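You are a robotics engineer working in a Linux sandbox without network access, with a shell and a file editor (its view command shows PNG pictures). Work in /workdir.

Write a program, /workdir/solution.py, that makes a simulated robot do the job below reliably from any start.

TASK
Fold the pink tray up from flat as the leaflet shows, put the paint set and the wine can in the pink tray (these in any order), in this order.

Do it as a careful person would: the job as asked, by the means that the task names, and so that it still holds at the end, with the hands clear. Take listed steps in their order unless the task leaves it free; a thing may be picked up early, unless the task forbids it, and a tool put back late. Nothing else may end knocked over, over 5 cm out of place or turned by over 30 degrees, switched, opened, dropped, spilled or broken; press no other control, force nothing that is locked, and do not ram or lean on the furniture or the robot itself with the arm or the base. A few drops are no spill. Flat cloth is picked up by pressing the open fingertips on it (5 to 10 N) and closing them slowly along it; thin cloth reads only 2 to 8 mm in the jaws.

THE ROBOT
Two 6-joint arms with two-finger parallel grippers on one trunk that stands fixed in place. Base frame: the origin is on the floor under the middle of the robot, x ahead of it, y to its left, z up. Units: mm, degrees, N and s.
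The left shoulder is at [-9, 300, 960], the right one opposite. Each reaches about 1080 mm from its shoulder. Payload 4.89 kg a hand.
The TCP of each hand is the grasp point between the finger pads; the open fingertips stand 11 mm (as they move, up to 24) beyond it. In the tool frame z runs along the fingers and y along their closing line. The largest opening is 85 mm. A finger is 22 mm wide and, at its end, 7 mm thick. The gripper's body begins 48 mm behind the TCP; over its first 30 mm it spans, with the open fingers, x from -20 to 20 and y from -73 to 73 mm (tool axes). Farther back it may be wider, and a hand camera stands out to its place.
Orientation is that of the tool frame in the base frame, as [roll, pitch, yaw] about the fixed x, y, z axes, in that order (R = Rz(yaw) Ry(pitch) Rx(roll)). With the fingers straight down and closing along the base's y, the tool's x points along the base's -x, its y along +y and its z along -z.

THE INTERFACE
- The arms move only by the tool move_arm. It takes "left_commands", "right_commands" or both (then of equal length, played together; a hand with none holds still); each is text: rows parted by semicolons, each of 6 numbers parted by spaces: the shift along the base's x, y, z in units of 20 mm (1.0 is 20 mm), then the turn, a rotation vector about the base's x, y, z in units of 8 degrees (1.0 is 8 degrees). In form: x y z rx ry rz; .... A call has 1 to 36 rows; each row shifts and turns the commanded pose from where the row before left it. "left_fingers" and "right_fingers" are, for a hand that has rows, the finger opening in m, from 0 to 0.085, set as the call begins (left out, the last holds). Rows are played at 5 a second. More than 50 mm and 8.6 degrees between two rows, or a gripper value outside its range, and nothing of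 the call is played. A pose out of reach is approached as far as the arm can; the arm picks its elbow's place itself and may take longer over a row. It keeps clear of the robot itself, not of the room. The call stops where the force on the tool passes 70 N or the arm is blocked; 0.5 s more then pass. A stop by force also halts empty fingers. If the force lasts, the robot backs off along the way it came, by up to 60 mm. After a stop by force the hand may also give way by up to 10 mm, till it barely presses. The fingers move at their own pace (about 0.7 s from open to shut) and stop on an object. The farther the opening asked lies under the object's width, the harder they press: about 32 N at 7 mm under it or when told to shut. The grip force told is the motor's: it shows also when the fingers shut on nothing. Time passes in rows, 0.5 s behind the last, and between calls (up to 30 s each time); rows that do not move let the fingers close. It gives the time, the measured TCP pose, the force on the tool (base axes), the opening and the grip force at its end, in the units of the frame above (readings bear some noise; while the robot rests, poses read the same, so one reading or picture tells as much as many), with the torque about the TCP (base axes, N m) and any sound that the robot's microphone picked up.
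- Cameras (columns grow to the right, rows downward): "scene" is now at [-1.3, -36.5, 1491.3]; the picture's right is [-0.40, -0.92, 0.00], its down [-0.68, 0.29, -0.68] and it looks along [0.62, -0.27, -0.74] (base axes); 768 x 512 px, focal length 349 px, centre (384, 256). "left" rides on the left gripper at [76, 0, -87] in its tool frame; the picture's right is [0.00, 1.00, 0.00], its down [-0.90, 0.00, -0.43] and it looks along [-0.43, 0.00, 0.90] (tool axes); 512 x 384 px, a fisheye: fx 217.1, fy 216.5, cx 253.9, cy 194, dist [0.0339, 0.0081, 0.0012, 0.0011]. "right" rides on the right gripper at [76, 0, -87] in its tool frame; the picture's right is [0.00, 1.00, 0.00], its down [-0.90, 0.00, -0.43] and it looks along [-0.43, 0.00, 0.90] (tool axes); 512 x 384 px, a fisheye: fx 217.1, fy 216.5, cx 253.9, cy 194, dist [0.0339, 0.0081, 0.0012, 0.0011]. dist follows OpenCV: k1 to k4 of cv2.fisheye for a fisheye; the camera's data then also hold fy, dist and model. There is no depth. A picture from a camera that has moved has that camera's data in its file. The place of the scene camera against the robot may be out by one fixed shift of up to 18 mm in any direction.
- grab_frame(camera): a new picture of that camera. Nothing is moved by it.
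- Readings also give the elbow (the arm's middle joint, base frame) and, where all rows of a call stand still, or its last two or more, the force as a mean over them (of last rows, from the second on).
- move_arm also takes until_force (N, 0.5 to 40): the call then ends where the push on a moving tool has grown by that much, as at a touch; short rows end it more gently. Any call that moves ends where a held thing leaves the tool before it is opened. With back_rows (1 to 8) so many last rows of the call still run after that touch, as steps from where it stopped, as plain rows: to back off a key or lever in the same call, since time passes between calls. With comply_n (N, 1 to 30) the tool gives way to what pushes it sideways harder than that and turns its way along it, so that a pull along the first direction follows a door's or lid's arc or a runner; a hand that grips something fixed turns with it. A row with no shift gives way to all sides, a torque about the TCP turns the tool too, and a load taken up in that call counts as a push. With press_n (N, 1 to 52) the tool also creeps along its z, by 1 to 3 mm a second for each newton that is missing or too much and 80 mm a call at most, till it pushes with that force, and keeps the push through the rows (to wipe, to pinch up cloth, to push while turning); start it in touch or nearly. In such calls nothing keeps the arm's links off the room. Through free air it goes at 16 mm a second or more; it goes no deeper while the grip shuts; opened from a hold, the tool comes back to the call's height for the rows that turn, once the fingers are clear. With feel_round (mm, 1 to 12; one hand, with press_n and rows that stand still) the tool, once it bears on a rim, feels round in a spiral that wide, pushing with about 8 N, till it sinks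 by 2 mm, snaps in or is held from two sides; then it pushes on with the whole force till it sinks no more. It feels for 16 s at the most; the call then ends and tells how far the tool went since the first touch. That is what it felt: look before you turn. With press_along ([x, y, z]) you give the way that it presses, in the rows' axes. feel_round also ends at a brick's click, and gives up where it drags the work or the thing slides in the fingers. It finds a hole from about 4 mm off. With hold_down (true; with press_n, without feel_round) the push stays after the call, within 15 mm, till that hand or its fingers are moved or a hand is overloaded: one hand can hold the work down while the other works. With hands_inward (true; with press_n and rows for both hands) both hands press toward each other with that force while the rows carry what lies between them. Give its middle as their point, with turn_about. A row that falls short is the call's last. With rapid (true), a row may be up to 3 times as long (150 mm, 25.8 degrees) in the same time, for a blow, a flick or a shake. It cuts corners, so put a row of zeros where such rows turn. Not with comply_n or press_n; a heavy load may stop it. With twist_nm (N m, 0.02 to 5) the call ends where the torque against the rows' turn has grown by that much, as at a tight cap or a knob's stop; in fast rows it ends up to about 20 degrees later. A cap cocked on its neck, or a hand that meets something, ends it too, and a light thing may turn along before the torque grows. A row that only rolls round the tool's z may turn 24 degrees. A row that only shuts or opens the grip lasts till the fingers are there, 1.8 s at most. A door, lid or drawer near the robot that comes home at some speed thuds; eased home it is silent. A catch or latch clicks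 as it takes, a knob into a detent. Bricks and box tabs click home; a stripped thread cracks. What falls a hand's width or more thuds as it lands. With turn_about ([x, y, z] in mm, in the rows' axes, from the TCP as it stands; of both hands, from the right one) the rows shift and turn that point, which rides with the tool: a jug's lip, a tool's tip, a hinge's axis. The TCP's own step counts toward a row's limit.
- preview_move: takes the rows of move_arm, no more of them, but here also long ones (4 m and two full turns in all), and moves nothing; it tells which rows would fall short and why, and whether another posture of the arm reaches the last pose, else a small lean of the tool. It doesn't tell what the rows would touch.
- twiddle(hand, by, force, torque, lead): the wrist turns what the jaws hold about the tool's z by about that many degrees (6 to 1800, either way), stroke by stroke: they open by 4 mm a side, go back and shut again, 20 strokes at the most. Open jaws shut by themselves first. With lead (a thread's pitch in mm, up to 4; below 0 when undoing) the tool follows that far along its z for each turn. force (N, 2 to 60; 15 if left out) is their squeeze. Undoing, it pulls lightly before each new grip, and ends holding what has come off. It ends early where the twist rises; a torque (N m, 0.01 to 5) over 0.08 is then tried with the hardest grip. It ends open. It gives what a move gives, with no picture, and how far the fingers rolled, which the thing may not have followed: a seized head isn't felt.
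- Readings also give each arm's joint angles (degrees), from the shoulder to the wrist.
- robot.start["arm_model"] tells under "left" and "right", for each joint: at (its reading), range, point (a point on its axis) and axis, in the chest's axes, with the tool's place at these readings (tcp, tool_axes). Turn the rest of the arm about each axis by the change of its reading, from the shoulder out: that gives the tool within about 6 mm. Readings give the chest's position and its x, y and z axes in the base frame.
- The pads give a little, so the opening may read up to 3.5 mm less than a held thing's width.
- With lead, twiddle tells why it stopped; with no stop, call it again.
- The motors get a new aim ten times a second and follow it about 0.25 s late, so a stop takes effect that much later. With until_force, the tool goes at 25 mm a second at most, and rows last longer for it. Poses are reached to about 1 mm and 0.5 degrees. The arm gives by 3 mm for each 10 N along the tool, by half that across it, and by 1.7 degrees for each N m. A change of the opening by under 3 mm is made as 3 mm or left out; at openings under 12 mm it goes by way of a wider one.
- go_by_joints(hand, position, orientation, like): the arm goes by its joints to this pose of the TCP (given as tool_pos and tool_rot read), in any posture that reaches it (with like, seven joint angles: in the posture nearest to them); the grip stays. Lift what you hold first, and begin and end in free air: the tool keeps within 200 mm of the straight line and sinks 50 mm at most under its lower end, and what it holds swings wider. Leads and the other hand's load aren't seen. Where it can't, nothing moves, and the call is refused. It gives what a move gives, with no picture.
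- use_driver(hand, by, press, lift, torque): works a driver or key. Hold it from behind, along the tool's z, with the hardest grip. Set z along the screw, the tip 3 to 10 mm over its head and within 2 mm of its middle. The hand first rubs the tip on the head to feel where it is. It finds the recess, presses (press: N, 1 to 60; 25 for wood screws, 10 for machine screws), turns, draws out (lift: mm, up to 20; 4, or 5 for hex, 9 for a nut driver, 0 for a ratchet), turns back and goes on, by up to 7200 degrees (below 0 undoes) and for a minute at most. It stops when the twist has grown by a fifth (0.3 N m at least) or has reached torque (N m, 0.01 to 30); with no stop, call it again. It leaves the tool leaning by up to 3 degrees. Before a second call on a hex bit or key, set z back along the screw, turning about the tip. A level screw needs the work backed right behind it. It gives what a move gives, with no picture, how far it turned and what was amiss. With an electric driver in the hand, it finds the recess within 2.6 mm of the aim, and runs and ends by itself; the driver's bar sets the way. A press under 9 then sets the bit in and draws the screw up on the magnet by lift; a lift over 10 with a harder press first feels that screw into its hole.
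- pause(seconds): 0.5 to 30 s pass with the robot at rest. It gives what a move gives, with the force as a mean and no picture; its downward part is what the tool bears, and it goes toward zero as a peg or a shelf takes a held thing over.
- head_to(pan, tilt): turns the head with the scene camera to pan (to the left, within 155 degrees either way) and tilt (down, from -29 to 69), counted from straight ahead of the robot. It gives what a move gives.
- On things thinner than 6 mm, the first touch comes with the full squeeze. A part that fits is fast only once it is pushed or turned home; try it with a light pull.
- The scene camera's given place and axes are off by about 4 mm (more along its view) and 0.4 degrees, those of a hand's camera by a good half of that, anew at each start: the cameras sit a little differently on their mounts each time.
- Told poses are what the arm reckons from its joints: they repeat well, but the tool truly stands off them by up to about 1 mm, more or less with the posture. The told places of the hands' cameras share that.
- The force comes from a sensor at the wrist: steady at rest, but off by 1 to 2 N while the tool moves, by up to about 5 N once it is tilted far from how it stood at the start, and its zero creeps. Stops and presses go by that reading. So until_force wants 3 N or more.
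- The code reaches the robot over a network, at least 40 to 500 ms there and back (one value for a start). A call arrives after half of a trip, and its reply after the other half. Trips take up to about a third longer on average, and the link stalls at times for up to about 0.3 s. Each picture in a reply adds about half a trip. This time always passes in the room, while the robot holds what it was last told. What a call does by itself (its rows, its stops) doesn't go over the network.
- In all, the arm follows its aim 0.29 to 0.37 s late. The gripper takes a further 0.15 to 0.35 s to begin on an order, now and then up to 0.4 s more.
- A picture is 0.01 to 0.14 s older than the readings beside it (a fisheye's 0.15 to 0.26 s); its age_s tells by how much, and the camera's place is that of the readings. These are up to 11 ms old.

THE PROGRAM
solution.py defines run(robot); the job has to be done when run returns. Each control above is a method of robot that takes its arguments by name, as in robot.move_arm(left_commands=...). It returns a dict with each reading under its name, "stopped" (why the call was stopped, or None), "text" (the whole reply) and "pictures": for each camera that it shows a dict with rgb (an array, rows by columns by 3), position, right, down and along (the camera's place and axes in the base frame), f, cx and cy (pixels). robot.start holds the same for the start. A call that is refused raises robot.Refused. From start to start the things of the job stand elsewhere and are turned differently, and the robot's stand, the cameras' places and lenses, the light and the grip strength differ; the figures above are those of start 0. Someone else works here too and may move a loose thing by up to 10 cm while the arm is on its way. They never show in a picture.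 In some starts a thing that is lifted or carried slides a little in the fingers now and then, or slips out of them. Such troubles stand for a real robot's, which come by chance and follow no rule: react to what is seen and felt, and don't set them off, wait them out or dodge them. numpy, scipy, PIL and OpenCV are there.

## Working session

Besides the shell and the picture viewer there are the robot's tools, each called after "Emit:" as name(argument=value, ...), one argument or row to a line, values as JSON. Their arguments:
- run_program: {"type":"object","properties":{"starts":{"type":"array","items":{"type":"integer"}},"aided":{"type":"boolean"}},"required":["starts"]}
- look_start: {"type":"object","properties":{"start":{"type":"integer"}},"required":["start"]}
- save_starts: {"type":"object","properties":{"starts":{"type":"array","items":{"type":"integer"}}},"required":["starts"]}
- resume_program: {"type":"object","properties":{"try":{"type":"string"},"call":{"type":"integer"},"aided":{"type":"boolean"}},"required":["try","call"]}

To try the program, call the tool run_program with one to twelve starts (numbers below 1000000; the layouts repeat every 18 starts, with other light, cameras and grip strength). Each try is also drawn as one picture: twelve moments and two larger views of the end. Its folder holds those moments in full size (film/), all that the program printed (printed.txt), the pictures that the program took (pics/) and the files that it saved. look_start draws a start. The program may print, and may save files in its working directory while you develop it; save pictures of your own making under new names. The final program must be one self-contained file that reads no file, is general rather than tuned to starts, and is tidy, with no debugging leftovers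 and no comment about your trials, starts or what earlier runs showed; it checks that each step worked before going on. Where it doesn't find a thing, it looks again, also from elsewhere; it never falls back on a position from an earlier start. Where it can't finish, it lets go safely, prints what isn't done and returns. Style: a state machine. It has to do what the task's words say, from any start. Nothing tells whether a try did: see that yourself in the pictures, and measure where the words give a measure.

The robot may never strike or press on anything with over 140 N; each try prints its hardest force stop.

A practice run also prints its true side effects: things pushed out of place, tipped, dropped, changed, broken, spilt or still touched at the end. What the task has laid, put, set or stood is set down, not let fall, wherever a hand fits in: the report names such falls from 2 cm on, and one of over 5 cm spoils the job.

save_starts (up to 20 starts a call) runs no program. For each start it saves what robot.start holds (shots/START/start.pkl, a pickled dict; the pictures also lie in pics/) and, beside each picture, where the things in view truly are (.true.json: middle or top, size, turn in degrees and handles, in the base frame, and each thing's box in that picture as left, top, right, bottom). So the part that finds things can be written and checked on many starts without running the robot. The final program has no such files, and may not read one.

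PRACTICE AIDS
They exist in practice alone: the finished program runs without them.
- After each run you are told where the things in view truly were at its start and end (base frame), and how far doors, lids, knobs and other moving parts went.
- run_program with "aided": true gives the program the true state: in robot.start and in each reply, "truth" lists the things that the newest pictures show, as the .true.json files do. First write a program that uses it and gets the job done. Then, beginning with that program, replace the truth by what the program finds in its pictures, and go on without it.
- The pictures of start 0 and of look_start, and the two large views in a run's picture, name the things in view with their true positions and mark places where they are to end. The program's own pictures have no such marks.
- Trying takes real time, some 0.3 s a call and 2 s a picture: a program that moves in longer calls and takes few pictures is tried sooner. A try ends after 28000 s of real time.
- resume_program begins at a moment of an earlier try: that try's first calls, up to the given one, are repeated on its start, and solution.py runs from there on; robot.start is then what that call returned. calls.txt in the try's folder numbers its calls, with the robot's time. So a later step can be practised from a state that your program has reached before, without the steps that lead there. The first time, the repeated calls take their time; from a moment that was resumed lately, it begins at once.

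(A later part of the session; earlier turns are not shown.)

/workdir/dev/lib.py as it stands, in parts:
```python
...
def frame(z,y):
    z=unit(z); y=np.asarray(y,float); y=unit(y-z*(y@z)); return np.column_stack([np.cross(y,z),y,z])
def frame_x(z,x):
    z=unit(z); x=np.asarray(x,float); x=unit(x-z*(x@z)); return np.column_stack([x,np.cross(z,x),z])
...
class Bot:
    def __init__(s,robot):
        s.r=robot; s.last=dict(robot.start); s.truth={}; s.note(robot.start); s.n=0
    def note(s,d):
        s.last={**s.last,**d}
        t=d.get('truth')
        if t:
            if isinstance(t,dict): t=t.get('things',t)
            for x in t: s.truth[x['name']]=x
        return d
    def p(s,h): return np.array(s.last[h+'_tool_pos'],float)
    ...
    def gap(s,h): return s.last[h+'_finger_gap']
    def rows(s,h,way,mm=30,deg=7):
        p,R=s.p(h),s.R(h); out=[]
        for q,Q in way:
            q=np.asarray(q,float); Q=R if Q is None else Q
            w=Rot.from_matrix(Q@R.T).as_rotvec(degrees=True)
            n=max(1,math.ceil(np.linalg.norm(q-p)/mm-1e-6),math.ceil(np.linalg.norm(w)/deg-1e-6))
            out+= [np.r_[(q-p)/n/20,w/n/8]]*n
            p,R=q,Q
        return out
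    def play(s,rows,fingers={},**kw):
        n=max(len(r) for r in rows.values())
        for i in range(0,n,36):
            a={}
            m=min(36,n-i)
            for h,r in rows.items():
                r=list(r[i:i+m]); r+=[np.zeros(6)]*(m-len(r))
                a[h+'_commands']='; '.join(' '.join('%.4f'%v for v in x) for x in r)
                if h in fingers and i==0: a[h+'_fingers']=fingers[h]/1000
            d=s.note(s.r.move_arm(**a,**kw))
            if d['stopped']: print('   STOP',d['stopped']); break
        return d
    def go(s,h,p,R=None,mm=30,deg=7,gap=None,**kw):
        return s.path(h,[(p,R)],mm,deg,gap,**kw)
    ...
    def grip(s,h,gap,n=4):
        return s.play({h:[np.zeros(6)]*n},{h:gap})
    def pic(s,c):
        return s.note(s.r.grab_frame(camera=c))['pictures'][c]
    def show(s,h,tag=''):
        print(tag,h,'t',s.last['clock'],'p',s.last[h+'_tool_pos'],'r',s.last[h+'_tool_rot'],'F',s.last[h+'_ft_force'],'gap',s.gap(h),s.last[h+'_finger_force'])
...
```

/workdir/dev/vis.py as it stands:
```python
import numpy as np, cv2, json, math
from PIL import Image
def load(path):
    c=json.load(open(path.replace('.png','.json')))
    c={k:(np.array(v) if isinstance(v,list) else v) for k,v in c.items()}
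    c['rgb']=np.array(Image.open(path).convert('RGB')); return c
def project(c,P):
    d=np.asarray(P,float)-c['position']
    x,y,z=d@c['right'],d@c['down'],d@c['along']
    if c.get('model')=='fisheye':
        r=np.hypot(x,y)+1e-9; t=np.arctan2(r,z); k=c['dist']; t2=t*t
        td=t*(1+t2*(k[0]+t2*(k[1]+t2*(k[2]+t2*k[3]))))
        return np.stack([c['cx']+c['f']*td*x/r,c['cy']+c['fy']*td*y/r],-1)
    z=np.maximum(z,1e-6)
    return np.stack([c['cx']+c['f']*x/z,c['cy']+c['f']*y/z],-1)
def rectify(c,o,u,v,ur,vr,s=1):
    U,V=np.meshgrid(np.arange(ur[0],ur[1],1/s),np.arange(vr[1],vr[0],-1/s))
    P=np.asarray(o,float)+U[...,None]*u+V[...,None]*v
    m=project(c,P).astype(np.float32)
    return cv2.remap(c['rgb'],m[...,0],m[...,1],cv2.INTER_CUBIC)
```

View /tmp/a.png

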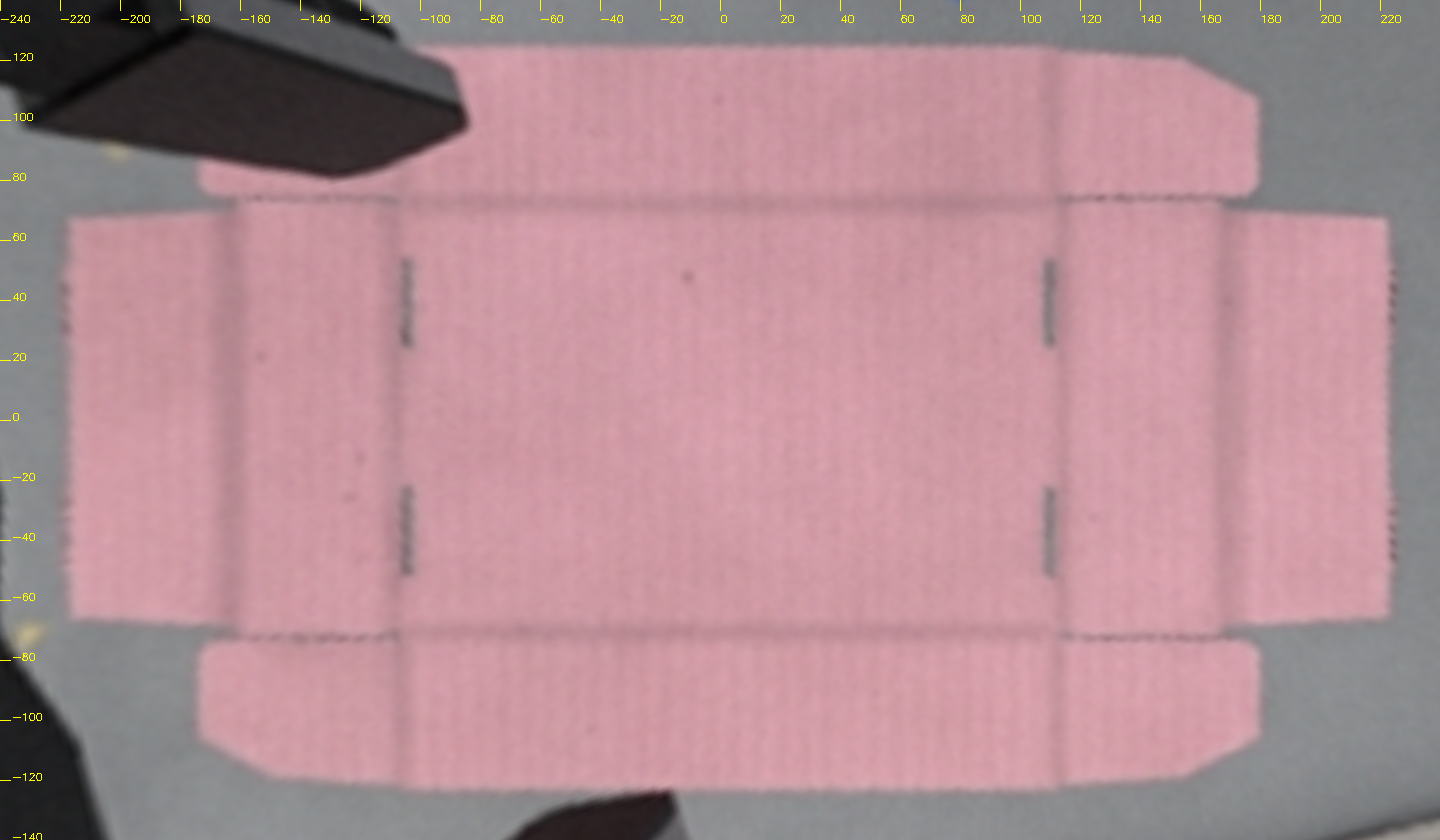

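```bash
cd /workdir/dev; cat >> lib.py <<'E'
import builtins
_log=open('log.txt','w')
def print(*a):
    builtins.print(*a,file=_log,flush=True)
SH={'front wall':'Fw','back wall':'Bw','right front ear':'RFe','right back ear':'RBe','left front ear':'LFe','left back ear':'LBe','right outer wall':'Ro','right wall top':'Rt','right inner wall':'Ri','left outer wall':'Lo','left wall top':'Lt','left inner wall':'Li'}
def hinges(s,tag=''):
    T=s.truth['pink tray']
    print('   ',tag,' '.join('%s=%g'%(k,s.truth['pink tray '+n]['now']) for n,k in SH.items() if 'pink tray '+n in s.truth and abs(s.truth['pink tray '+n]['now'])>0.4),T['centre'],T['yaw'],T['tilt'])
Bot.hinges=hinges
class Tray:
    def __init__(s,b):
        T=b.truth['pink tray']; s.c=np.array([*T['centre'][:2],740.]); a=math.radians(T['yaw'])
        s.u=np.array([math.cos(a),math.sin(a),0]); 
        if s.u[0]<0: s.u=-s.u
        s.v=np.cross(Z,s.u); s.M=np.column_stack([s.u,s.v,Z])
    def P(s,u,v,z): return s.c+s.M@[u,v,z]
    def D(s,u,v,z): return s.M@[u,v,z]
    def loc(s,p): return np.round(s.M.T@(p-s.c),1)
def sd(a): return math.sin(math.radians(a))
def cd(a): return math.cos(math.radians(a))
E
cat > e2.py <<'E'
def run(robot):
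    b=Bot(robot); T=Tray(b)
    b.go('left',b.p('left')+[0,0,60],gap=0)
    RL=frame(T.D(0,-sd(25),-cd(25)),T.u*-1)
    RL=frame_x(T.D(0,-sd(25),-cd(25)),-T.u)
    b.go('left',T.P(0,45,220),RL)
    b.go('left',T.P(0,45,40),RL); b.show('left')
    d=b.go('left',T.P(0,45,15),RL,mm=3,until_force=5); b.show('left','touch')
    d=b.play({'left':[np.zeros(6)]*5},press_n=15,hold_down=True,press_along=[0,0,-1]); b.show('left','hold'); print(d['text'][:400])
    RR=frame_x(-Z,-T.v)
    b.go('right',T.P(0,-140,100),RR,gap=0); b.show('right')
    b.go('right',T.P(0,-140,35),RR); b.show('right')
    d=b.go('right',T.P(0,-140,15),RR,mm=2,until_force=4); b.show('right','touch')
    b.grip('right',0); b.show('right','rest')
    z0=T.loc(b.p('right'))[2]
    b.go('right',T.P(0,-140,z0+0.8),RR); b.show('right','up')
    b.pic('right'); b.pic('scene')
    d=b.go('right',T.P(0,-128,z0+0.8),RR,mm=0.6,until_force=3); b.show('right','edge')
    b.grip('right',0); b.show('right','rest'); print(T.loc(b.p('right')))
    b.hinges()
    v0=T.loc(b.p('right'))[1]
    r=52.3
    for a in [3,6,10,20,30,45,60,75,90]:
        b.go('right',T.P(0,v0+r*(1-cd(a)),z0+0.8+r*sd(a)*(1 if a<20 else 0.7)),RR,mm=2); b.show('right',a); b.hinges()
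    b.pic('right'); b.pic('scene')
    b.go('right',T.P(0,-140,70),RR,mm=5); b.show('right'); b.hinges()
    b.note(robot.pause(seconds=5)); b.hinges()
    b.note(robot.pause(seconds=20)); b.hinges()
    b.pic('right'); b.pic('scene'); b.hinges()
E
cat lib.py e2.py > ../solution.py
```

```text
(no output)
```

Emit:
run_program(
  starts=[5],
  aided=true,
)

```text
start 5: the program ran to its end; ended at 78 s after 30 calls; force stops 0; side effects: kit tray is still touched; kit tray leaflet is still touched; picture: runs/003_start5/film.png
truly, at the start (base frame, mm): pink tray middle [637.0, 0.0, 741.0], turned -177.0 degrees; paint set middle [333.0, -28.0, 758.0], turned -162.0 degrees; pink tray inside top [637.0, -4.0, 742.0], turned -177.0 degrees; wine can middle [1004.0, -59.0, 787.0], turned -161.0 degrees; leaflet middle [612.0, 318.0, 873.0], turned -2.0 degrees; pink tray right front ear middle [491.0, 87.0, 741.0], turned to -0.0 degrees (shut 90.0, open 0.0); pink tray front wall middle [631.0, 97.0, 741.0], turned to -0.0 degrees (shut 90.0, open 0.0); pink tray back wall middle [643.0, -96.0, 741.0], turned to -0.0 degrees (shut 90.0, open 0.0); pink tray right outer wall middle [500.0, -8.0, 741.0], turned to 0.0 degrees (shut 90.0, open 0.0); pink tray right wall top middle [472.0, -10.0, 741.0], turned to -0.0 degrees (shut 90.0, open 0.0); pink tray right back ear middle [503.0, -103.0, 741.0], turned to -0.0 degrees (shut 90.0, open 0.0); pink tray left front ear middle [771.0, 104.0, 741.0], turned to -0.0 degrees (shut 90.0, open 0.0); pink tray right inner wall middle [444.0, -11.0, 741.0], turned to -0.0 degrees (shut 90.0, open 0.0); pink tray left back ear middle [783.0, -86.0, 741.0], turned to -0.0 degrees (shut 90.0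, open 0.0); pink tray left outer wall middle [774.0, 9.0, 741.0], turned to 0.0 degrees (shut 90.0, open 0.0); pink tray left wall top middle [802.0, 10.0, 741.0], turned to -0.0 degrees (shut 90.0, open 0.0)
truly, at the end (base frame, mm): pink tray middle [638.0, 0.0, 741.0], turned -177.0 degrees; paint set middle [333.0, -28.0, 758.0], turned -162.0 degrees; pink tray inside top [638.0, -4.0, 742.0], turned -177.0 degrees; wine can middle [1004.0, -59.0, 787.0], turned -161.0 degrees; pink tray front wall middle [632.0, 97.0, 741.0], turned to 0.0 degrees (shut 90.0, open 0.0); pink tray back wall middle [643.0, -96.0, 741.0], turned to 0.0 degrees (shut 90.0, open 0.0); pink tray left outer wall middle [774.0, 9.0, 741.0], turned to 0.0 degrees (shut 90.0, open 0.0); pink tray right outer wall middle [501.0, -8.0, 741.0], turned to 0.0 degrees (shut 90.0, open 0.0); pink tray left front ear middle [772.0, 104.0, 741.0], turned to 0.0 degrees (shut 90.0, open 0.0); pink tray right front ear middle [492.0, 87.0, 741.0], turned to 0.0 degrees (shut 90.0, open 0.0); pink tray right back ear middle [503.0, -103.0, 741.0], turned to -0.0 degrees (shut 90.0, open 0.0); pink tray left back ear middle [783.0, -87.0, 741.0], turned to -0.0 degrees (shut 90.0, open 0.0); pink tray left wall top middle [803.0, 10.0, 741.0], turned to -0.0 degrees (shut 90.0, open 0.0); pink tray right wall top middle [473.0, -10.0, 741.0], turned to -0.0 degrees (shut 90.0, open 0.0); pink tray left inner wall middle [830.0, 12.0, 741.0], turned to -0.0 degrees (shut 90.0, open 0.0); pink tray right inner wall middle [445.0, -11.0, 741.0], turned to -0.0 degrees (shut 90.0, open 0.0)
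truly, parts that move: pink tray right front ear turns from 90 (shut) to 0 (open) degrees: -0 at the start, -0 to -0 on the way, 0 at the end; pink tray front wall turns from 90 (shut) to 0 (open) degrees: -0 at the start, -0 to -0 on the way, 0 at the end; pink tray back wall turns from 90 (shut) to 0 (open) degrees: -0 at the start, -0 to -0 on the way, 0 at the end; pink tray right outer wall turns from 90 (shut) to 0 (open) degrees: 0 at the start, 0 to 0 on the way, 0 at the end; pink tray right wall top turns from 90 (shut) to 0 (open) degrees: -0 at the start, -0 to -0 on the way, -0 at the end; pink tray right back ear turns from 90 (shut) to 0 (open) degrees: -0 at the start, -0 to -0 on the way, -0 at the end; pink tray left front ear turns from 90 (shut) to 0 (open) degrees: -0 at the start, -0 to -0 on the way, 0 at the end; pink tray right inner wall turns from 90 (shut) to 0 (open) degrees: -0 at the start, -0 to -0 on the way, -0 at the end
```

```bash
cd /workdir; cat $(ls -d runs/* | tail -1)/log.txt
```

```text
 left t 7.5 p [635.2, 44.3, 779.7] r [-154.9, 0.3, -176.9] F [-0.7, 1.5, 1.1] gap 0.0 32.3
   STOP stopped in row 9 (left hand): the force on the tool changed by as much as was asked; the commanded pose now lies on the row's line, as far along as the tool got
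touch left t 10.0 p [634.4, 44.5, 765.3] r [-154.9, 0.3, -176.8] F [-0.8, 1.0, 3.6] gap 0.0 32.2
hold left t 12.0 p [634.7, 44.7, 764.3] r [-154.6, 0.4, -176.9] F [-3.3, -0.4, 13.8] gap 0.0 32.9
clock: 12.0
left_tool_pos: [634.7, 44.7, 764.3]
left_tool_rot: [-154.6, 0.4, -176.9]
left_ft_force: [-3.3, -0.4, 13.8]
left_mean force: [-3.0, -0.17, 11.64]
left_still pressing with: 15
left_moment: [-0.21, 0.02, 0.04]
left_finger_gap: 0.0
left_finger_force: 32.9
left_joint angles: [13.3, 41.0, 0.0, 101.8, 150.8, 65.8, 18.0]
left_elbow: [330.0, 349.0, 1281.0]
right_tool_pos: [642.3, -332.5, 1008.1
 right t 15.7 p [643.8, -139.3, 839.7] r [179.9, -0.3, -87.1] F [0.0, 0.1, 0.4] gap 0.0 32.0
 right t 17.3 p [644.4, -140.4, 775.2] r [-179.9, 0.3, -87.2] F [-0.2, 0.1, 0.3] gap 0.0 32.1
   STOP stopped in row 9 (right hand): the force on the tool changed by as much as was asked; the commanded pose now lies on the row's line, as far along as the tool got
touch right t 19.9 p [643.9, -139.7, 764.2] r [-179.9, 0.3, -86.7] F [0.2, 0.3, 0.2] gap 0.0 32.5
rest right t 21.7 p [644.0, -139.8, 764.4] r [-179.9, 0.3, -86.7] F [-0.1, 0.1, 0.3] gap 0.0 32.4
up right t 22.9 p [644.9, -139.2, 764.8] r [-180.0, -0.2, -87.2] F [0.1, 0.0, 0.3] gap 0.0 31.9
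   STOP stopped in row 15 (right hand): the force on the tool changed by as much as was asked; the commanded pose now lies on the row's line, as far along as the tool got
edge right t 27.6 p [643.5, -133.0, 764.8] r [-180.0, -0.2, -87.2] F [0.0, -0.9, 0.0] gap 0.0 29.4
rest right t 29.4 p [643.5, -133.1, 764.9] r [-180.0, -0.2, -87.2] F [0.3, -0.4, 0.2] gap 0.0 32.5
[  -0.5 -133.3   24.9]
      [637.0, 0.0, 741.0] -177.0 0
3 right t 30.7 p [643.7, -133.2, 767.7] r [-179.9, 0.3, -86.7] F [0.0, -0.3, 0.3] gap 0.0 32.1
      [637.0, 0.0, 741.0] -177.0 0
6 right t 32.1 p [644.3, -132.3, 770.8] r [-179.9, -0.3, -87.2] F [0.0, -0.1, 0.1] gap 0.0 32.4
      [637.0, 0.0, 741.0] -177.0 0
10 right t 33.5 p [643.6, -132.3, 774.2] r [179.8, 0.2, -86.9] F [-0.1, -0.1, 0.1] gap 0.0 32.1
      [637.0, 0.0, 741.0] -177.0 0
20 right t 35.1 p [644.0, -130.0, 778.3] r [179.8, 0.1, -86.9] F [-0.2, -0.3, -0.2] gap 0.0 32.2
      [637.0, 0.0, 741.0] -177.0 0
30 right t 36.9 p [643.9, -126.1, 782.9] r [-179.7, 0.0, -86.9] F [-0.6, -0.3, 0.1] gap 0.0 32.1
      [637.0, 0.0, 741.0] -177.0 0
45 right t 39.1 p [642.9, -118.0, 791.4] r [179.9, 0.1, -86.9] F [0.1, 0.0, -0.1] gap 0.0 32.2
      [637.0, 0.0, 741.0] -177.0 0
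60 right t 41.5 p [643.3, -106.4, 796.9] r [179.9, -0.2, -87.2] F [-0.1, 0.1, 0.0] gap 0.0 32.1
      [637.0, 0.0, 741.0] -177.0 0
75 right t 43.9 p [641.8, -94.8, 800.2] r [179.9, -0.2, -87.2] F [0.3, -0.2, 0.1] gap 0.0 32.6
      [637.0, 0.0, 741.0] -177.0 0
90 right t 46.4 p [640.9, -80.9, 801.8] r [180.0, 0.2, -86.7] F [0.2, -0.3, -0.2] gap 0.0 31.9
      [637.0, 0.0, 741.0] -177.0 0
 right t 50.6 p [644.2, -140.0, 810.5] r [179.9, -0.2, -87.2] F [-0.2, 0.3, 0.4] gap 0.0 31.8
      [637.0, 0.0, 741.0] -177.0 0
      [637.0, 0.0, 741.0] -177.0 0
      [638.0, 0.0, 741.0] -177.0 0
      [638.0, 0.0, 741.0] -177.0 0
```

View /workdir/runs/003_start5/film.png

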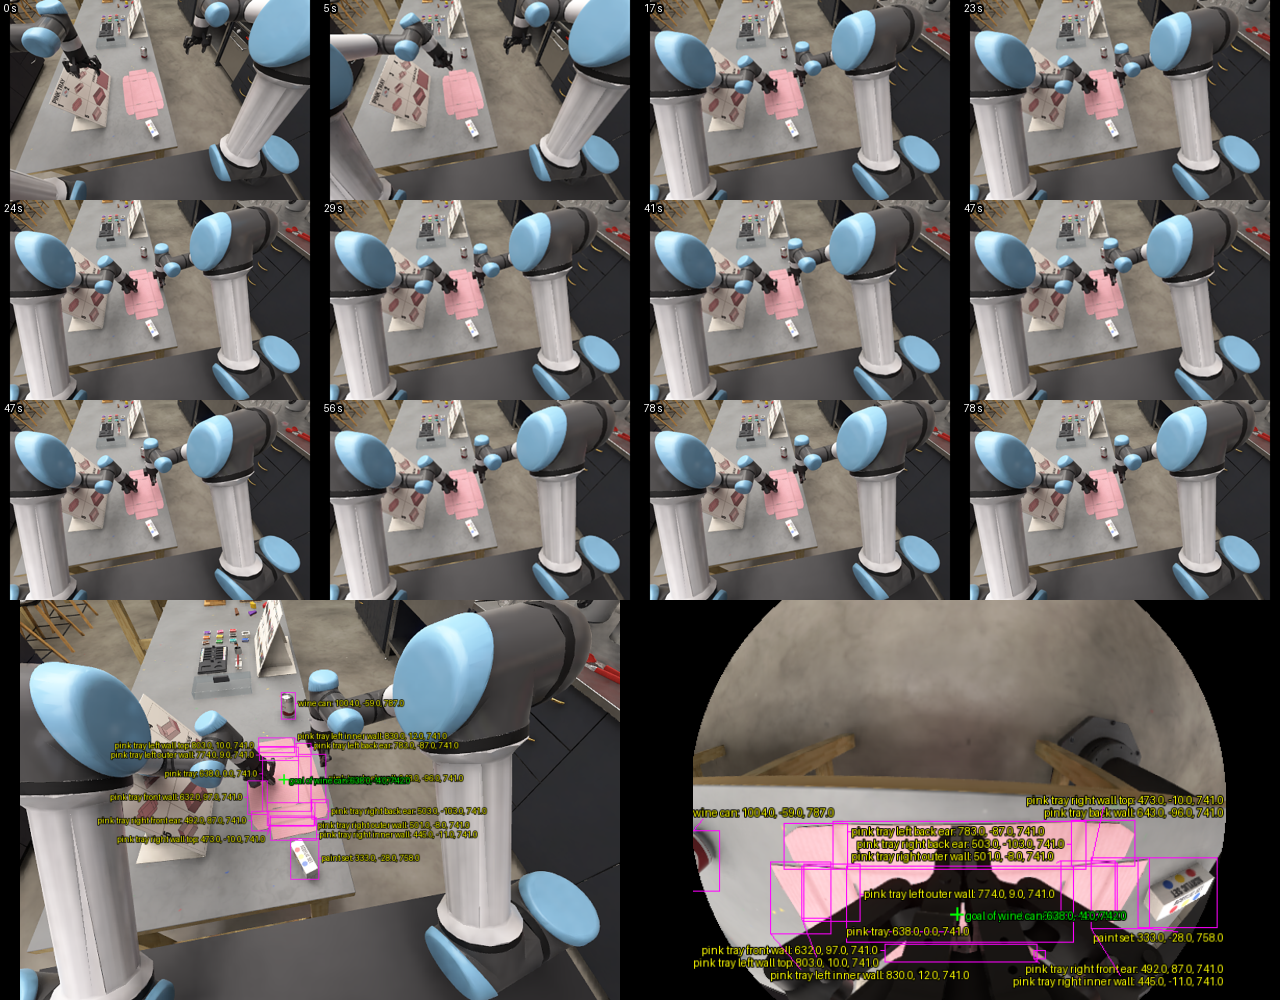

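```bash
cd /workdir/dev; python3 - <<'E'
s=open('lib.py').read()
s=s.replace("""        p,R=s.p(h),s.R(h); out=[]
""","""        p,R=s.aim(h); out=[]
""")
s=s.replace("s.note(robot.start); s.n=0","s.note(robot.start); s.cmd={}")
s=s.replace("""    def rows(s,h""","""    def aim(s,h): return s.cmd.get(h) or (s.p(h),s.R(h))
    def rows(s,h""")
s=s.replace("""            d=s.note(s.r.move_arm(**a,**kw))
""","""            for h,r in rows.items():
                p,R=s.aim(h)
                for x in r[i:i+m]: p=p+x[:3]*20; R=Rot.from_rotvec(x[3:]*8,degrees=True).as_matrix()@R
                s.cmd[h]=(p,R)
            d=s.note(s.r.move_arm(**a,**kw))
            if d['stopped'] or 'press_n' in kw:
                for h in rows: s.cmd[h]=(s.p(h),s.cmd[h][1] if Rot.from_matrix(s.R(h)@s.cmd[h][1].T).magnitude()<0.03 else s.R(h))
""")
s=s.replace("print('   STOP',d['stopped'])","print('   STOP',d['stopped'][:70])")
open('lib.py','w').write(s)
E
cat > e2.py <<'E'
def run(robot):
    b=Bot(robot); T=Tray(b)
    b.go('left',b.p('left')+[0,0,60],gap=0)
    RL=frame_x(-Z,-T.u)
    b.go('left',T.P(0,45,320),RL)
    b.go('left',T.P(0,45,35),RL); b.show('left')
    d=b.go('left',T.P(0,45,15),RL,mm=3,until_force=5); b.show('left','touch')
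    d=b.play({'left':[np.zeros(6)]*5},press_n=20,hold_down=True,press_along=[0,0,-1]); b.show('left','hold')
    RR=frame_x(-Z,-T.v)
    b.go('right',T.P(0,-140,100),RR,gap=0); b.show('right')
    b.go('right',T.P(0,-140,30),RR); b.show('right')
    d=b.go('right',T.P(0,-140,15),RR,mm=2,until_force=4); b.show('right','touch')
    z0=T.loc(b.p('right'))[2]
    b.go('right',T.P(0,-140,z0+0.3),RR); b.show('right','up')
    d=b.go('right',T.P(0,-128,z0+0.3),RR,mm=0.6,until_force=3); b.show('right','edge')
    d=b.play({'right':[np.zeros(6)]*5},press_n=5,press_along=list(T.v)); b.show('right','press'); print(T.loc(b.p('right')))
    b.hinges()
    for k in range(3):
        d=b.play({'right':[np.array([0,0,0.05,0,0,0])]*6},press_n=5,press_along=list(T.v)); b.show('right','press'); print(T.loc(b.p('right')))
        b.hinges()
    b.pic('right'); b.pic('scene'); b.hinges()
    for v,z in [(-125,40),(-115,40),(-105,45),(-95,50),(-85,55)]:
        b.go('right',T.P(0,v,z),RR,mm=3); b.show('right',v); b.hinges()
    b.pic('right'); b.pic('scene')
    b.go('right',T.P(0,-140,55),RR,mm=5); b.show('right'); b.hinges()
    b.note(robot.pause(seconds=5)); b.hinges()
    b.note(robot.pause(seconds=20)); b.hinges()
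    b.pic('right'); b.pic('scene'); b.hinges()
E
cat lib.py e2.py > ../solution.py
```

```text
(no output)
```

Emit:
run_program(
  starts=[5],
  aided=true,
)

```text
start 5: the program ran to its end; ended at 74 s after 28 calls; force stops 0; side effects: kit tray is still touched; picture: runs/004_start5/film.png
truly, at the start (base frame, mm): pink tray middle [637.0, 0.0, 741.0], turned -177.0 degrees; paint set middle [333.0, -28.0, 758.0], turned -162.0 degrees; pink tray inside top [637.0, -4.0, 742.0], turned -177.0 degrees; wine can middle [1004.0, -59.0, 787.0], turned -161.0 degrees; leaflet middle [612.0, 318.0, 873.0], turned -2.0 degrees; pink tray right front ear middle [491.0, 87.0, 741.0], turned to -0.0 degrees (shut 90.0, open 0.0); pink tray front wall middle [631.0, 97.0, 741.0], turned to -0.0 degrees (shut 90.0, open 0.0); pink tray back wall middle [643.0, -96.0, 741.0], turned to -0.0 degrees (shut 90.0, open 0.0); pink tray right outer wall middle [500.0, -8.0, 741.0], turned to 0.0 degrees (shut 90.0, open 0.0); pink tray right wall top middle [472.0, -10.0, 741.0], turned to -0.0 degrees (shut 90.0, open 0.0); pink tray right back ear middle [503.0, -103.0, 741.0], turned to -0.0 degrees (shut 90.0, open 0.0); pink tray left front ear middle [771.0, 104.0, 741.0], turned to -0.0 degrees (shut 90.0, open 0.0); pink tray right inner wall middle [444.0, -11.0, 741.0], turned to -0.0 degrees (shut 90.0, open 0.0); pink tray left back ear middle [783.0, -86.0, 741.0], turned to -0.0 degrees (shut 90.0, open 0.0); pink tray left outer wall middle [774.0, 9.0, 741.0], turned to 0.0 degrees (shut 90.0, open 0.0); pink tray left wall top middle [802.0, 10.0, 741.0], turned to -0.0 degrees (shut 90.0, open 0.0)
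truly, at the end (base frame, mm): pink tray middle [638.0, 0.0, 741.0], turned -177.0 degrees; paint set middle [333.0, -28.0, 758.0], turned -162.0 degrees; pink tray inside top [638.0, -4.0, 742.0], turned -177.0 degrees; wine can middle [1004.0, -59.0, 787.0], turned -161.0 degrees; pink tray front wall middle [632.0, 97.0, 741.0], turned to 0.0 degrees (shut 90.0, open 0.0); pink tray back wall middle [644.0, -97.0, 742.0], turned to 1.1 degrees (shut 90.0, open 0.0); pink tray left outer wall middle [774.0, 8.0, 741.0], turned to 0.0 degrees (shut 90.0, open 0.0); pink tray right outer wall middle [501.0, -8.0, 741.0], turned to 0.0 degrees (shut 90.0, open 0.0); pink tray left front ear middle [772.0, 104.0, 741.0], turned to 0.0 degrees (shut 90.0, open 0.0); pink tray right front ear middle [492.0, 87.0, 741.0], turned to 0.0 degrees (shut 90.0, open 0.0); pink tray right back ear middle [504.0, -104.0, 741.0], turned to -0.0 degrees (shut 90.0, open 0.0); pink tray left back ear middle [783.0, -87.0, 741.0], turned to -0.0 degrees (shut 90.0, open 0.0); pink tray left wall top middle [803.0, 10.0, 741.0], turned to -0.0 degrees (shut 90.0, open 0.0); pink tray right wall top middle [473.0, -10.0, 741.0], turned to -0.0 degrees (shut 90.0, open 0.0); pink tray left inner wall middle [831.0, 12.0, 741.0], turned to -0.0 degrees (shut 90.0, open 0.0); pink tray right inner wall middle [445.0, -12.0, 741.0], turned to -0.0 degrees (shut 90.0, open 0.0)
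truly, parts that move: pink tray right front ear turns from 90 (shut) to 0 (open) degrees: -0 at the start, -0 to -0 on the way, 0 at the end; pink tray front wall turns from 90 (shut) to 0 (open) degrees: -0 at the start, -0 to -0 on the way, 0 at the end; pink tray back wall turns from 90 (shut) to 0 (open) degrees: -0 at the start, -0 to 1.2 on the way, 1.1 at the end; pink tray right outer wall turns from 90 (shut) to 0 (open) degrees: 0 at the start, 0 to 0 on the way, 0 at the end; pink tray right wall top turns from 90 (shut) to 0 (open) degrees: -0 at the start, -0 to -0 on the way, -0 at the end; pink tray right back ear turns from 90 (shut) to 0 (open) degrees: -0 at the start, -0 to -0 on the way, -0 at the end; pink tray left front ear turns from 90 (shut) to 0 (open) degrees: -0 at the start, -0 to -0 on the way, 0 at the end; pink tray right inner wall turns from 90 (shut) to 0 (open) degrees: -0 at the start, -0 to -0 on the way, -0 at the end
```

```bash
cd /workdir; cat $(ls -d runs/* | tail -1)/log.txt
```

```text
 left t 7.9 p [634.6, 44.9, 775.2] r [179.8, -0.1, -177.0] F [0.4, 0.1, 0.3] gap 0.0 32.3
   STOP stopped in row 6 (left hand): the force on the tool changed by as much
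touch left t 9.8 p [634.8, 45.0, 766.1] r [179.8, 0.0, -177.0] F [0.3, 0.1, 0.6] gap 0.0 30.2
hold left t 11.8 p [634.8, 45.0, 765.6] r [179.8, 0.0, -177.0] F [-5.3, 3.2, 19.8] gap 0.0 29.8
 right t 15.6 p [645.0, -139.4, 840.3] r [179.9, -0.2, -87.1] F [0.1, 0.2, 0.3] gap 0.0 32.5
 right t 17.1 p [645.0, -139.2, 770.9] r [179.9, -0.2, -87.1] F [0.1, 0.0, 0.6] gap 0.0 32.1
   STOP stopped in row 6 (right hand): the force on the tool changed by as muc
touch right t 19.1 p [644.6, -139.5, 764.1] r [179.9, -0.2, -87.1] F [0.1, -0.1, 0.0] gap 0.0 32.1
up right t 20.2 p [644.7, -139.5, 764.4] r [179.9, -0.2, -87.1] F [-0.1, -0.1, 0.1] gap 0.0 31.7
   STOP stopped in row 15 (right hand): the force on the tool changed by as mu
edge right t 23.9 p [644.6, -133.3, 764.6] r [180.0, -0.2, -87.1] F [0.2, -1.5, 0.1] gap 0.0 32.3
press right t 25.9 p [644.6, -133.1, 764.3] r [179.9, -0.5, -87.1] F [-0.1, -5.5, 0.7] gap 0.0 29.9
[   0.6 -133.3   24.3]
      [637.0, 0.0, 741.0] -177.0 0
press right t 28.1 p [644.2, -131.1, 770.7] r [179.9, -0.2, -87.1] F [-0.1, -0.1, -0.3] gap 0.0 31.9
[   0.3 -131.3   30.7]
     Bw=1.2 [637.0, 0.0, 741.0] -177.0 0
press right t 30.2 p [644.7, -122.9, 776.9] r [-180.0, -0.2, -87.1] F [0.1, -0.4, 0.2] gap 0.0 32.1
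[   1.3 -123.1   36.9]
     Bw=1.2 [637.0, 0.0, 741.0] -177.0 0
press right t 32.4 p [643.9, -115.1, 781.7] r [179.9, -0.2, -87.1] F [0.0, -0.6, -0.2] gap 0.0 32.3
[   0.9 -115.3   41.7]
     Bw=1.2 [637.0, 0.0, 741.0] -177.0 0
     Bw=1.2 [638.0, 0.0, 741.0] -177.0 0
-125 right t 35.1 p [643.2, -124.7, 780.4] r [-180.0, -0.1, -87.1] F [-0.2, 0.4, -0.1] gap 0.0 32.1
     Bw=1.2 [638.0, 0.0, 741.0] -177.0 0
-115 right t 36.9 p [643.1, -114.3, 781.0] r [179.9, -0.2, -87.1] F [-0.3, -0.4, 0.1] gap 0.0 32.3
     Bw=1.2 [638.0, 0.0, 741.0] -177.0 0
-105 right t 38.7 p [643.0, -104.5, 785.5] r [179.9, -0.2, -87.1] F [0.0, -0.1, -0.1] gap 0.0 31.8
     Bw=1.2 [638.0, 0.0, 741.0] -177.0 0
-95 right t 40.5 p [642.4, -94.6, 790.5] r [179.9, -0.2, -87.1] F [0.2, -0.6, 0.0] gap 0.0 32.1
     Bw=1.2 [638.0, 0.0, 741.0] -177.0 0
-85 right t 42.2 p [641.8, -84.7, 794.7] r [179.9, -0.2, -87.1] F [-0.3, -0.1, 0.6] gap 0.0 32.2
     Bw=1.2 [638.0, 0.0, 741.0] -177.0 0
 right t 46.3 p [645.3, -140.4, 795.0] r [179.9, -0.1, -87.1] F [0.2, 0.5, 0.2] gap 0.0 32.1
     Bw=1.2 [638.0, 0.0, 741.0] -177.0 0
     Bw=1.2 [638.0, 0.0, 741.0] -177.0 0
     Bw=1.1 [638.0, 0.0, 741.0] -177.0 0
     Bw=1.1 [638.0, 0.0, 741.0] -177.0 0
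```

```bash
cd /workdir/dev; cat > e3.py <<'E'
def run(robot):
    b=Bot(robot); T=Tray(b)
    b.go('left',b.p('left')+[0,0,60],gap=0)
    RL=frame_x(T.D(sd(15),0,-cd(15)),-T.u)
    b.go('left',T.P(-80,45,320),RL)
    b.go('left',T.P(-80,45,35),RL)
    d=b.go('left',T.P(-80,45,15),RL,mm=3,until_force=5)
    d=b.play({'left':[np.zeros(6)]*5},press_n=25,hold_down=True,press_along=[0,0,-1]); b.show('left','hold')
    def loc(tag): print(tag,T.loc(b.p('right')),np.round(T.M.T@b.F('right'),1),'Bw',b.truth['pink tray back wall']['now'])
    for tilt,F in [(3,5),(8,5),(3,10)]:
        print('tilt',tilt,F)
        RR=frame(T.D(0,sd(tilt),-cd(tilt)),T.v)
        off=42.5*cd(tilt)-11*sd(tilt)
        u=60
        b.go('right',T.P(u,-130+off,100),RR,gap=85)
        b.go('right',T.P(u,-130+off,25),RR)
        d=b.go('right',T.P(u,-130+off,5),RR,mm=2,until_force=4); loc('touch')
        z0=T.loc(b.p('right'))[2]
        d=b.go('right',T.P(u,-118+off,z0+0.1),RR,mm=0.6,until_force=3); loc('edge')
        d=b.play({'right':[np.zeros(6)]*5},press_n=F,press_along=list(T.v)); loc('press')
        b.pic('right')
        for k in range(3):
            d=b.play({'right':[np.array([0,0,0.05,0,0,0])]*(2+k*2)},press_n=F,press_along=list(T.v)); loc('up')
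        b.pic('right')
        b.go('right',b.p('right')-T.v*10,RR,mm=3); loc('back')
        b.go('right',b.p('right')+Z*50,RR)
        b.go('right',T.P(u,-115,100),RR,gap=0)
        b.go('right',T.P(u,-115,40),RR)
        b.go('right',T.P(u,-115,15),RR,mm=3,until_force=5); loc('flat')
        b.go('right',T.P(u,-115,100),RR); loc('off')
E
cat lib.py e3.py > ../solution.py
```

```text
(no output)
```

Emit:
run_program(
  starts=[5],
  aided=true,
)

```text
start 5: the program ran to its end; ended at 98 s after 53 calls; force stops 0; side effects: kit tray is still touched; picture: runs/005_start5/film.png
truly, at the start (base frame, mm): pink tray middle [637.0, 0.0, 741.0], turned -177.0 degrees; paint set middle [333.0, -28.0, 758.0], turned -162.0 degrees; pink tray inside top [637.0, -4.0, 742.0], turned -177.0 degrees; wine can middle [1004.0, -59.0, 787.0], turned -161.0 degrees; leaflet middle [612.0, 318.0, 873.0], turned -2.0 degrees; pink tray right front ear middle [491.0, 87.0, 741.0], turned to -0.0 degrees (shut 90.0, open 0.0); pink tray front wall middle [631.0, 97.0, 741.0], turned to -0.0 degrees (shut 90.0, open 0.0); pink tray back wall middle [643.0, -96.0, 741.0], turned to -0.0 degrees (shut 90.0, open 0.0); pink tray right outer wall middle [500.0, -8.0, 741.0], turned to 0.0 degrees (shut 90.0, open 0.0); pink tray right wall top middle [472.0, -10.0, 741.0], turned to -0.0 degrees (shut 90.0, open 0.0); pink tray right back ear middle [503.0, -103.0, 741.0], turned to -0.0 degrees (shut 90.0, open 0.0); pink tray left front ear middle [771.0, 104.0, 741.0], turned to -0.0 degrees (shut 90.0, open 0.0); pink tray right inner wall middle [444.0, -11.0, 741.0], turned to -0.0 degrees (shut 90.0, open 0.0); pink tray left back ear middle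 [783.0, -86.0, 741.0], turned to -0.0 degrees (shut 90.0, open 0.0); pink tray left outer wall middle [774.0, 9.0, 741.0], turned to 0.0 degrees (shut 90.0, open 0.0); pink tray left wall top middle [802.0, 10.0, 741.0], turned to -0.0 degrees (shut 90.0, open 0.0)
truly, at the end (base frame, mm): pink tray middle [638.0, 0.0, 741.0], turned -176.0 degrees; paint set middle [333.0, -28.0, 758.0], turned -162.0 degrees; pink tray inside top [638.0, -4.0, 742.0], turned -176.0 degrees; wine can middle [1004.0, -59.0, 787.0], turned -161.0 degrees; pink tray right outer wall middle [501.0, -9.0, 741.0], turned to 0.1 degrees (shut 90.0, open 0.0); pink tray right front ear middle [492.0, 86.0, 741.0], turned to 0.0 degrees (shut 90.0, open 0.0); pink tray front wall middle [632.0, 97.0, 741.0], turned to 0.1 degrees (shut 90.0, open 0.0); pink tray right wall top middle [473.0, -11.0, 741.0], turned to -0.0 degrees (shut 90.0, open 0.0); pink tray back wall middle [644.0, -97.0, 741.0], turned to -0.0 degrees (shut 90.0, open 0.0); pink tray right inner wall middle [445.0, -12.0, 741.0], turned to -0.0 degrees (shut 90.0, open 0.0); pink tray left back ear middle [784.0, -87.0, 741.0], turned to 0.1 degrees (shut 90.0, open 0.0); pink tray right back ear middle [504.0, -104.0, 741.0], turned to 0.1 degrees (shut 90.0, open 0.0); pink tray left outer wall middle [775.0, 8.0, 741.0], turned to 0.0 degrees (shut 90.0, open 0.0); pink tray left wall top middle [803.0, 10.0, 741.0], turned to -0.0 degrees (shut 90.0, open 0.0); pink tray left inner wall middle [831.0, 12.0, 741.0], turned to -0.0 degrees (shut 90.0, open 0.0); pink tray left front ear middle [772.0, 104.0, 741.0], turned to 0.0 degrees (shut 90.0, open 0.0)
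truly, parts that move: pink tray right front ear turns from 90 (shut) to 0 (open) degrees: -0 at the start, -0 to -0 on the way, 0 at the end; pink tray front wall turns from 90 (shut) to 0 (open) degrees: -0 at the start, -0 to 0.1 on the way, 0.1 at the end; pink tray back wall turns from 90 (shut) to 0 (open) degrees: -0 at the start, -0.1 to -0 on the way, -0 at the end; pink tray right outer wall turns from 90 (shut) to 0 (open) degrees: 0 at the start, 0 to 0.1 on the way, 0.1 at the end; pink tray right wall top turns from 90 (shut) to 0 (open) degrees: -0 at the start, -0 to -0 on the way, -0 at the end; pink tray right back ear turns from 90 (shut) to 0 (open) degrees: -0 at the start, -0 to 0.1 on the way, 0.1 at the end; pink tray left front ear turns from 90 (shut) to 0 (open) degrees: -0 at the start, -0 to -0 on the way, 0 at the end; pink tray right inner wall turns from 90 (shut) to 0 (open) degrees: -0 at the start, -0 to -0 on the way, -0 at the end
```

```bash
cd /workdir; grep -v STOP $(ls -d runs/* | tail -1)/log.txt
```

```text
hold left t 11.5 p [555.2, 40.9, 767.4] r [180.0, 15.1, -176.9] F [-4.3, 3.4, 23.7] gap 0.0 30.1
tilt 3 5
touch [ 59.8 -88.7  13.4] [0.  0.4 0.7] Bw 0.0
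edge [ 60.3 -87.4  13.4] [0.1 0.2 0.5] Bw 0.0
press [ 60.3 -81.1  13. ] [-0.1 -1.1  2.1] Bw 0.0
up [ 60.2 -78.9  14.8] [ 0.3 -0.2  0.6] Bw -0.0
up [ 60.5 -72.7  19. ] [ 0.2 -0.2  0.1] Bw -0.0
up [ 60.3 -64.1  25. ] [-0.1 -0.3  0.3] Bw -0.0
back [ 59.8 -73.8  25.7] [ 0.1 -0.1  0.5] Bw -0.0
flat [  59.  -115.3   26.2] [ 0.3 -0.1  1. ] Bw -0.0
off [  60.2 -114.9   99.9] [-0.1 -0.3  0. ] Bw -0.0
tilt 8 5
touch [ 60.2 -89.2  17.3] [0.4 0.4 1.8] Bw -0.0
edge [ 60.5 -83.7  17.3] [-0.3  0.1  1.8] Bw -0.0
press [ 61.2 -80.7  17.2] [ 0.6 -2.9  2.9] Bw -0.0
up [ 60.9 -78.9  19.2] [-0.  -0.4  1.4] Bw -0.0
up [ 61.3 -73.6  23.1] [-0.2 -0.4  0.8] Bw -0.0
up [ 60.8 -65.1  28.5] [ 0.4 -0.3  1. ] Bw -0.0
back [ 61.6 -75.3  28.1] [-0.1 -0.1  0.8] Bw -0.0
flat [  60.1 -115.2   26.5] [ 0.6 -0.5  1.9] Bw -0.0
off [  60.2 -114.6   99.1] [-0.1 -0.1  1. ] Bw -0.0
tilt 3 10
touch [ 60.  -87.9  13.4] [0.3 0.6 1.4] Bw -0.0
edge [ 60.8 -79.2  14.5] [ 0.6 -0.   2.8] Bw -0.0
press [ 61.4 -73.   14.6] [-0.7 -3.   4.6] Bw -0.1
up [ 60.8 -69.   15.4] [-0.2 -0.5  1.4] Bw -0.0
up [ 60.8 -57.1  19.4] [-0.2 -0.3  0.6] Bw -0.0
up [ 60.9 -39.8  24.7] [-0.  -0.3  0.5] Bw -0.0
back [ 60.8 -49.7  24.9] [-0.5  0.3  0.4] Bw -0.0
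flat [  59.2 -115.3   26. ] [0.  0.1 1.1] Bw -0.0
off [  60.3 -115.   100.2] [0.1 0.1 0.4] Bw -0.0
```

```bash
cd /workdir/dev; python3 - <<'E'
from vis import *
c=load('../shots/5/pics/000_scene.png')
im=rectify(c,[0,0,740],np.array([1,0,0]),np.array([0,1,0]),(150,1200),(-350,500),1)
for x in range(200,1200,50):
    cv2.line(im,(x-150,0),(x-150,10),(255,255,0));cv2.putText(im,str(x),(x-150,22),0,0.35,(255,255,0))
for y in range(-350,500,50):
    cv2.line(im,(0,500-y),(10,500-y),(255,255,0));cv2.putText(im,str(y),(12,500-y),0,0.35,(255,255,0))
Image.fromarray(im).save('/tmp/a.png')
E
cat > e4.py <<'E'
def run(robot):
    b=Bot(robot); T=Tray(b)
    b.go('left',b.p('left')+[0,0,60],gap=0)
    RL=frame_x(T.D(sd(15),0,-cd(15)),-T.u)
    b.go('left',T.P(-80,45,320),RL)
    b.go('left',T.P(-80,45,35),RL)
    d=b.go('left',T.P(-80,45,15),RL,mm=3,until_force=5)
    d=b.play({'left':[np.zeros(6)]*5},press_n=30,hold_down=True,press_along=[0,0,-1]); b.show('left','hold')
    def loc(tag): print(tag,T.loc(b.p('right')),np.round(T.M.T@b.F('right'),1),'Bw',b.truth['pink tray back wall']['now'])
    for tilt,F in [(0,10),(0,4),(-10,8)]:
        print('tilt',tilt,F)
        RR=frame_x(T.D(0,sd(tilt),-cd(tilt)),-T.v)
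        off=-24*sd(tilt)
        u=10
        b.go('right',T.P(u,-138+off,100),RR,gap=0)
        for rep in range(3):
            b.go('right',T.P(u,-138+off,31),RR)
            d=b.go('right',T.P(u,-138+off,15),RR,mm=2,until_force=4); loc('touch')
            z0=T.loc(b.p('right'))[2]
            d=b.go('right',T.P(u,-128+off,z0+0.1),RR,mm=0.6,until_force=3); loc('edge')
            d=b.play({'right':[np.zeros(6)]*5},press_n=F,press_along=list(T.v)); loc('press')
            d=b.play({'right':[np.array([0,0,0.025,0,0,0])]*8},press_n=F,press_along=list(T.v)); loc('up')
            b.go('right',T.P(u,-138+off,T.loc(b.p('right'))[2]),RR,mm=3); loc('back')
        b.go('right',b.p('right')+Z*50,RR)
        b.go('right',T.P(u,-115,100),RR,gap=0)
        b.go('right',T.P(u,-115,40),RR)
        b.go('right',T.P(u,-115,15),RR,mm=3,until_force=5); loc('flat')
        b.go('right',T.P(u,-115,100),RR); loc('off')
E
cat lib.py e4.py > ../solution.py
```

```text
(no output)
```

Emit:
run_program(
  starts=[5],
  aided=true,
)

```text
start 5: the program ran to its end; ended at 143 s after 77 calls; force stops 0; side effects: kit tray is still touched; picture: runs/006_start5/film.png
truly, at the start (base frame, mm): pink tray middle [637.0, 0.0, 741.0], turned -177.0 degrees; paint set middle [333.0, -28.0, 758.0], turned -162.0 degrees; pink tray inside top [637.0, -4.0, 742.0], turned -177.0 degrees; wine can middle [1004.0, -59.0, 787.0], turned -161.0 degrees; leaflet middle [612.0, 318.0, 873.0], turned -2.0 degrees; pink tray right front ear middle [491.0, 87.0, 741.0], turned to -0.0 degrees (shut 90.0, open 0.0); pink tray front wall middle [631.0, 97.0, 741.0], turned to -0.0 degrees (shut 90.0, open 0.0); pink tray back wall middle [643.0, -96.0, 741.0], turned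 to -0.0 degrees (shut 90.0, open 0.0); pink tray right outer wall middle [500.0, -8.0, 741.0], turned to 0.0 degrees (shut 90.0, open 0.0); pink tray right wall top middle [472.0, -10.0, 741.0], turned to -0.0 degrees (shut 90.0, open 0.0); pink tray right back ear middle [503.0, -103.0, 741.0], turned to -0.0 degrees (shut 90.0, open 0.0); pink tray left front ear middle [771.0, 104.0, 741.0], turned to -0.0 degrees (shut 90.0, open 0.0); pink tray right inner wall middle [444.0, -11.0, 741.0], turned to -0.0 degrees (shut 90.0, open 0.0); pink tray left back ear middle [783.0, -86.0, 741.0], turned to -0.0 degrees (shut 90.0, open 0.0); pink tray left outer wall middle [774.0, 9.0, 741.0], turned to 0.0 degrees (shut 90.0, open 0.0); pink tray left wall top middle [802.0, 10.0, 741.0], turned to -0.0 degrees (shut 90.0, open 0.0)
truly, at the end (base frame, mm): pink tray middle [640.0, 6.0, 741.0], turned -173.0 degrees; paint set middle [333.0, -28.0, 758.0], turned -162.0 degrees; pink tray inside top [641.0, 2.0, 742.0], turned -173.0 degrees; wine can middle [1004.0, -59.0, 787.0], turned -161.0 degrees; pink tray right outer wall middle [504.0, -11.0, 741.0], turned to 0.1 degrees (shut 90.0, open 0.0); pink tray right front ear middle [490.0, 84.0, 741.0], turned to 0.1 degrees (shut 90.0, open 0.0); pink tray front wall middle [629.0, 102.0, 741.0], turned to 0.1 degrees (shut 90.0, open 0.0); pink tray right wall top middle [476.0, -14.0, 741.0], turned to -0.0 degrees (shut 90.0, open 0.0); pink tray back wall middle [652.0, -91.0, 741.0], turned to -0.0 degrees (shut 90.0, open 0.0); pink tray right inner wall middle [449.0, -18.0, 741.0], turned to -0.0 degrees (shut 90.0, open 0.0); pink tray right back ear middle [513.0, -106.0, 741.0], turned to 0.1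 degrees (shut 90.0, open 0.0); pink tray left back ear middle [791.0, -72.0, 741.0], turned to 0.2 degrees (shut 90.0, open 0.0); pink tray left outer wall middle [776.0, 22.0, 741.0], turned to 0.1 degrees (shut 90.0, open 0.0); pink tray left front ear middle [768.0, 117.0, 741.0], turned to 0.0 degrees (shut 90.0, open 0.0); pink tray left wall top middle [805.0, 26.0, 741.0], turned to -0.0 degrees (shut 90.0, open 0.0); pink tray left inner wall middle [832.0, 29.0, 741.0], turned to -0.0 degrees (shut 90.0, open 0.0)
truly, parts that move: pink tray right front ear turns from 90 (shut) to 0 (open) degrees: -0 at the start, -0 to 0.1 on the way, 0.1 at the end; pink tray front wall turns from 90 (shut) to 0 (open) degrees: -0 at the start, -0 to 0.1 on the way, 0.1 at the end; pink tray back wall turns from 90 (shut) to 0 (open) degrees: -0 at the start, -0 to 4.4 on the way, -0 at the end; pink tray right outer wall turns from 90 (shut) to 0 (open) degrees: 0 at the start, 0 to 0.1 on the way, 0.1 at the end; pink tray right wall top turns from 90 (shut) to 0 (open) degrees: -0 at the start, -0 to -0 on the way, -0 at the end; pink tray right back ear turns from 90 (shut) to 0 (open) degrees: -0 at the start, -0 to 0.1 on the way, 0.1 at the end; pink tray left front ear turns from 90 (shut) to 0 (open) degrees: -0 at the start, -0 to -0 on the way, 0 at the end; pink tray right inner wall turns from 90 (shut) to 0 (open) degrees: -0 at the start, -0 to -0 on the way, -0 at the end
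```

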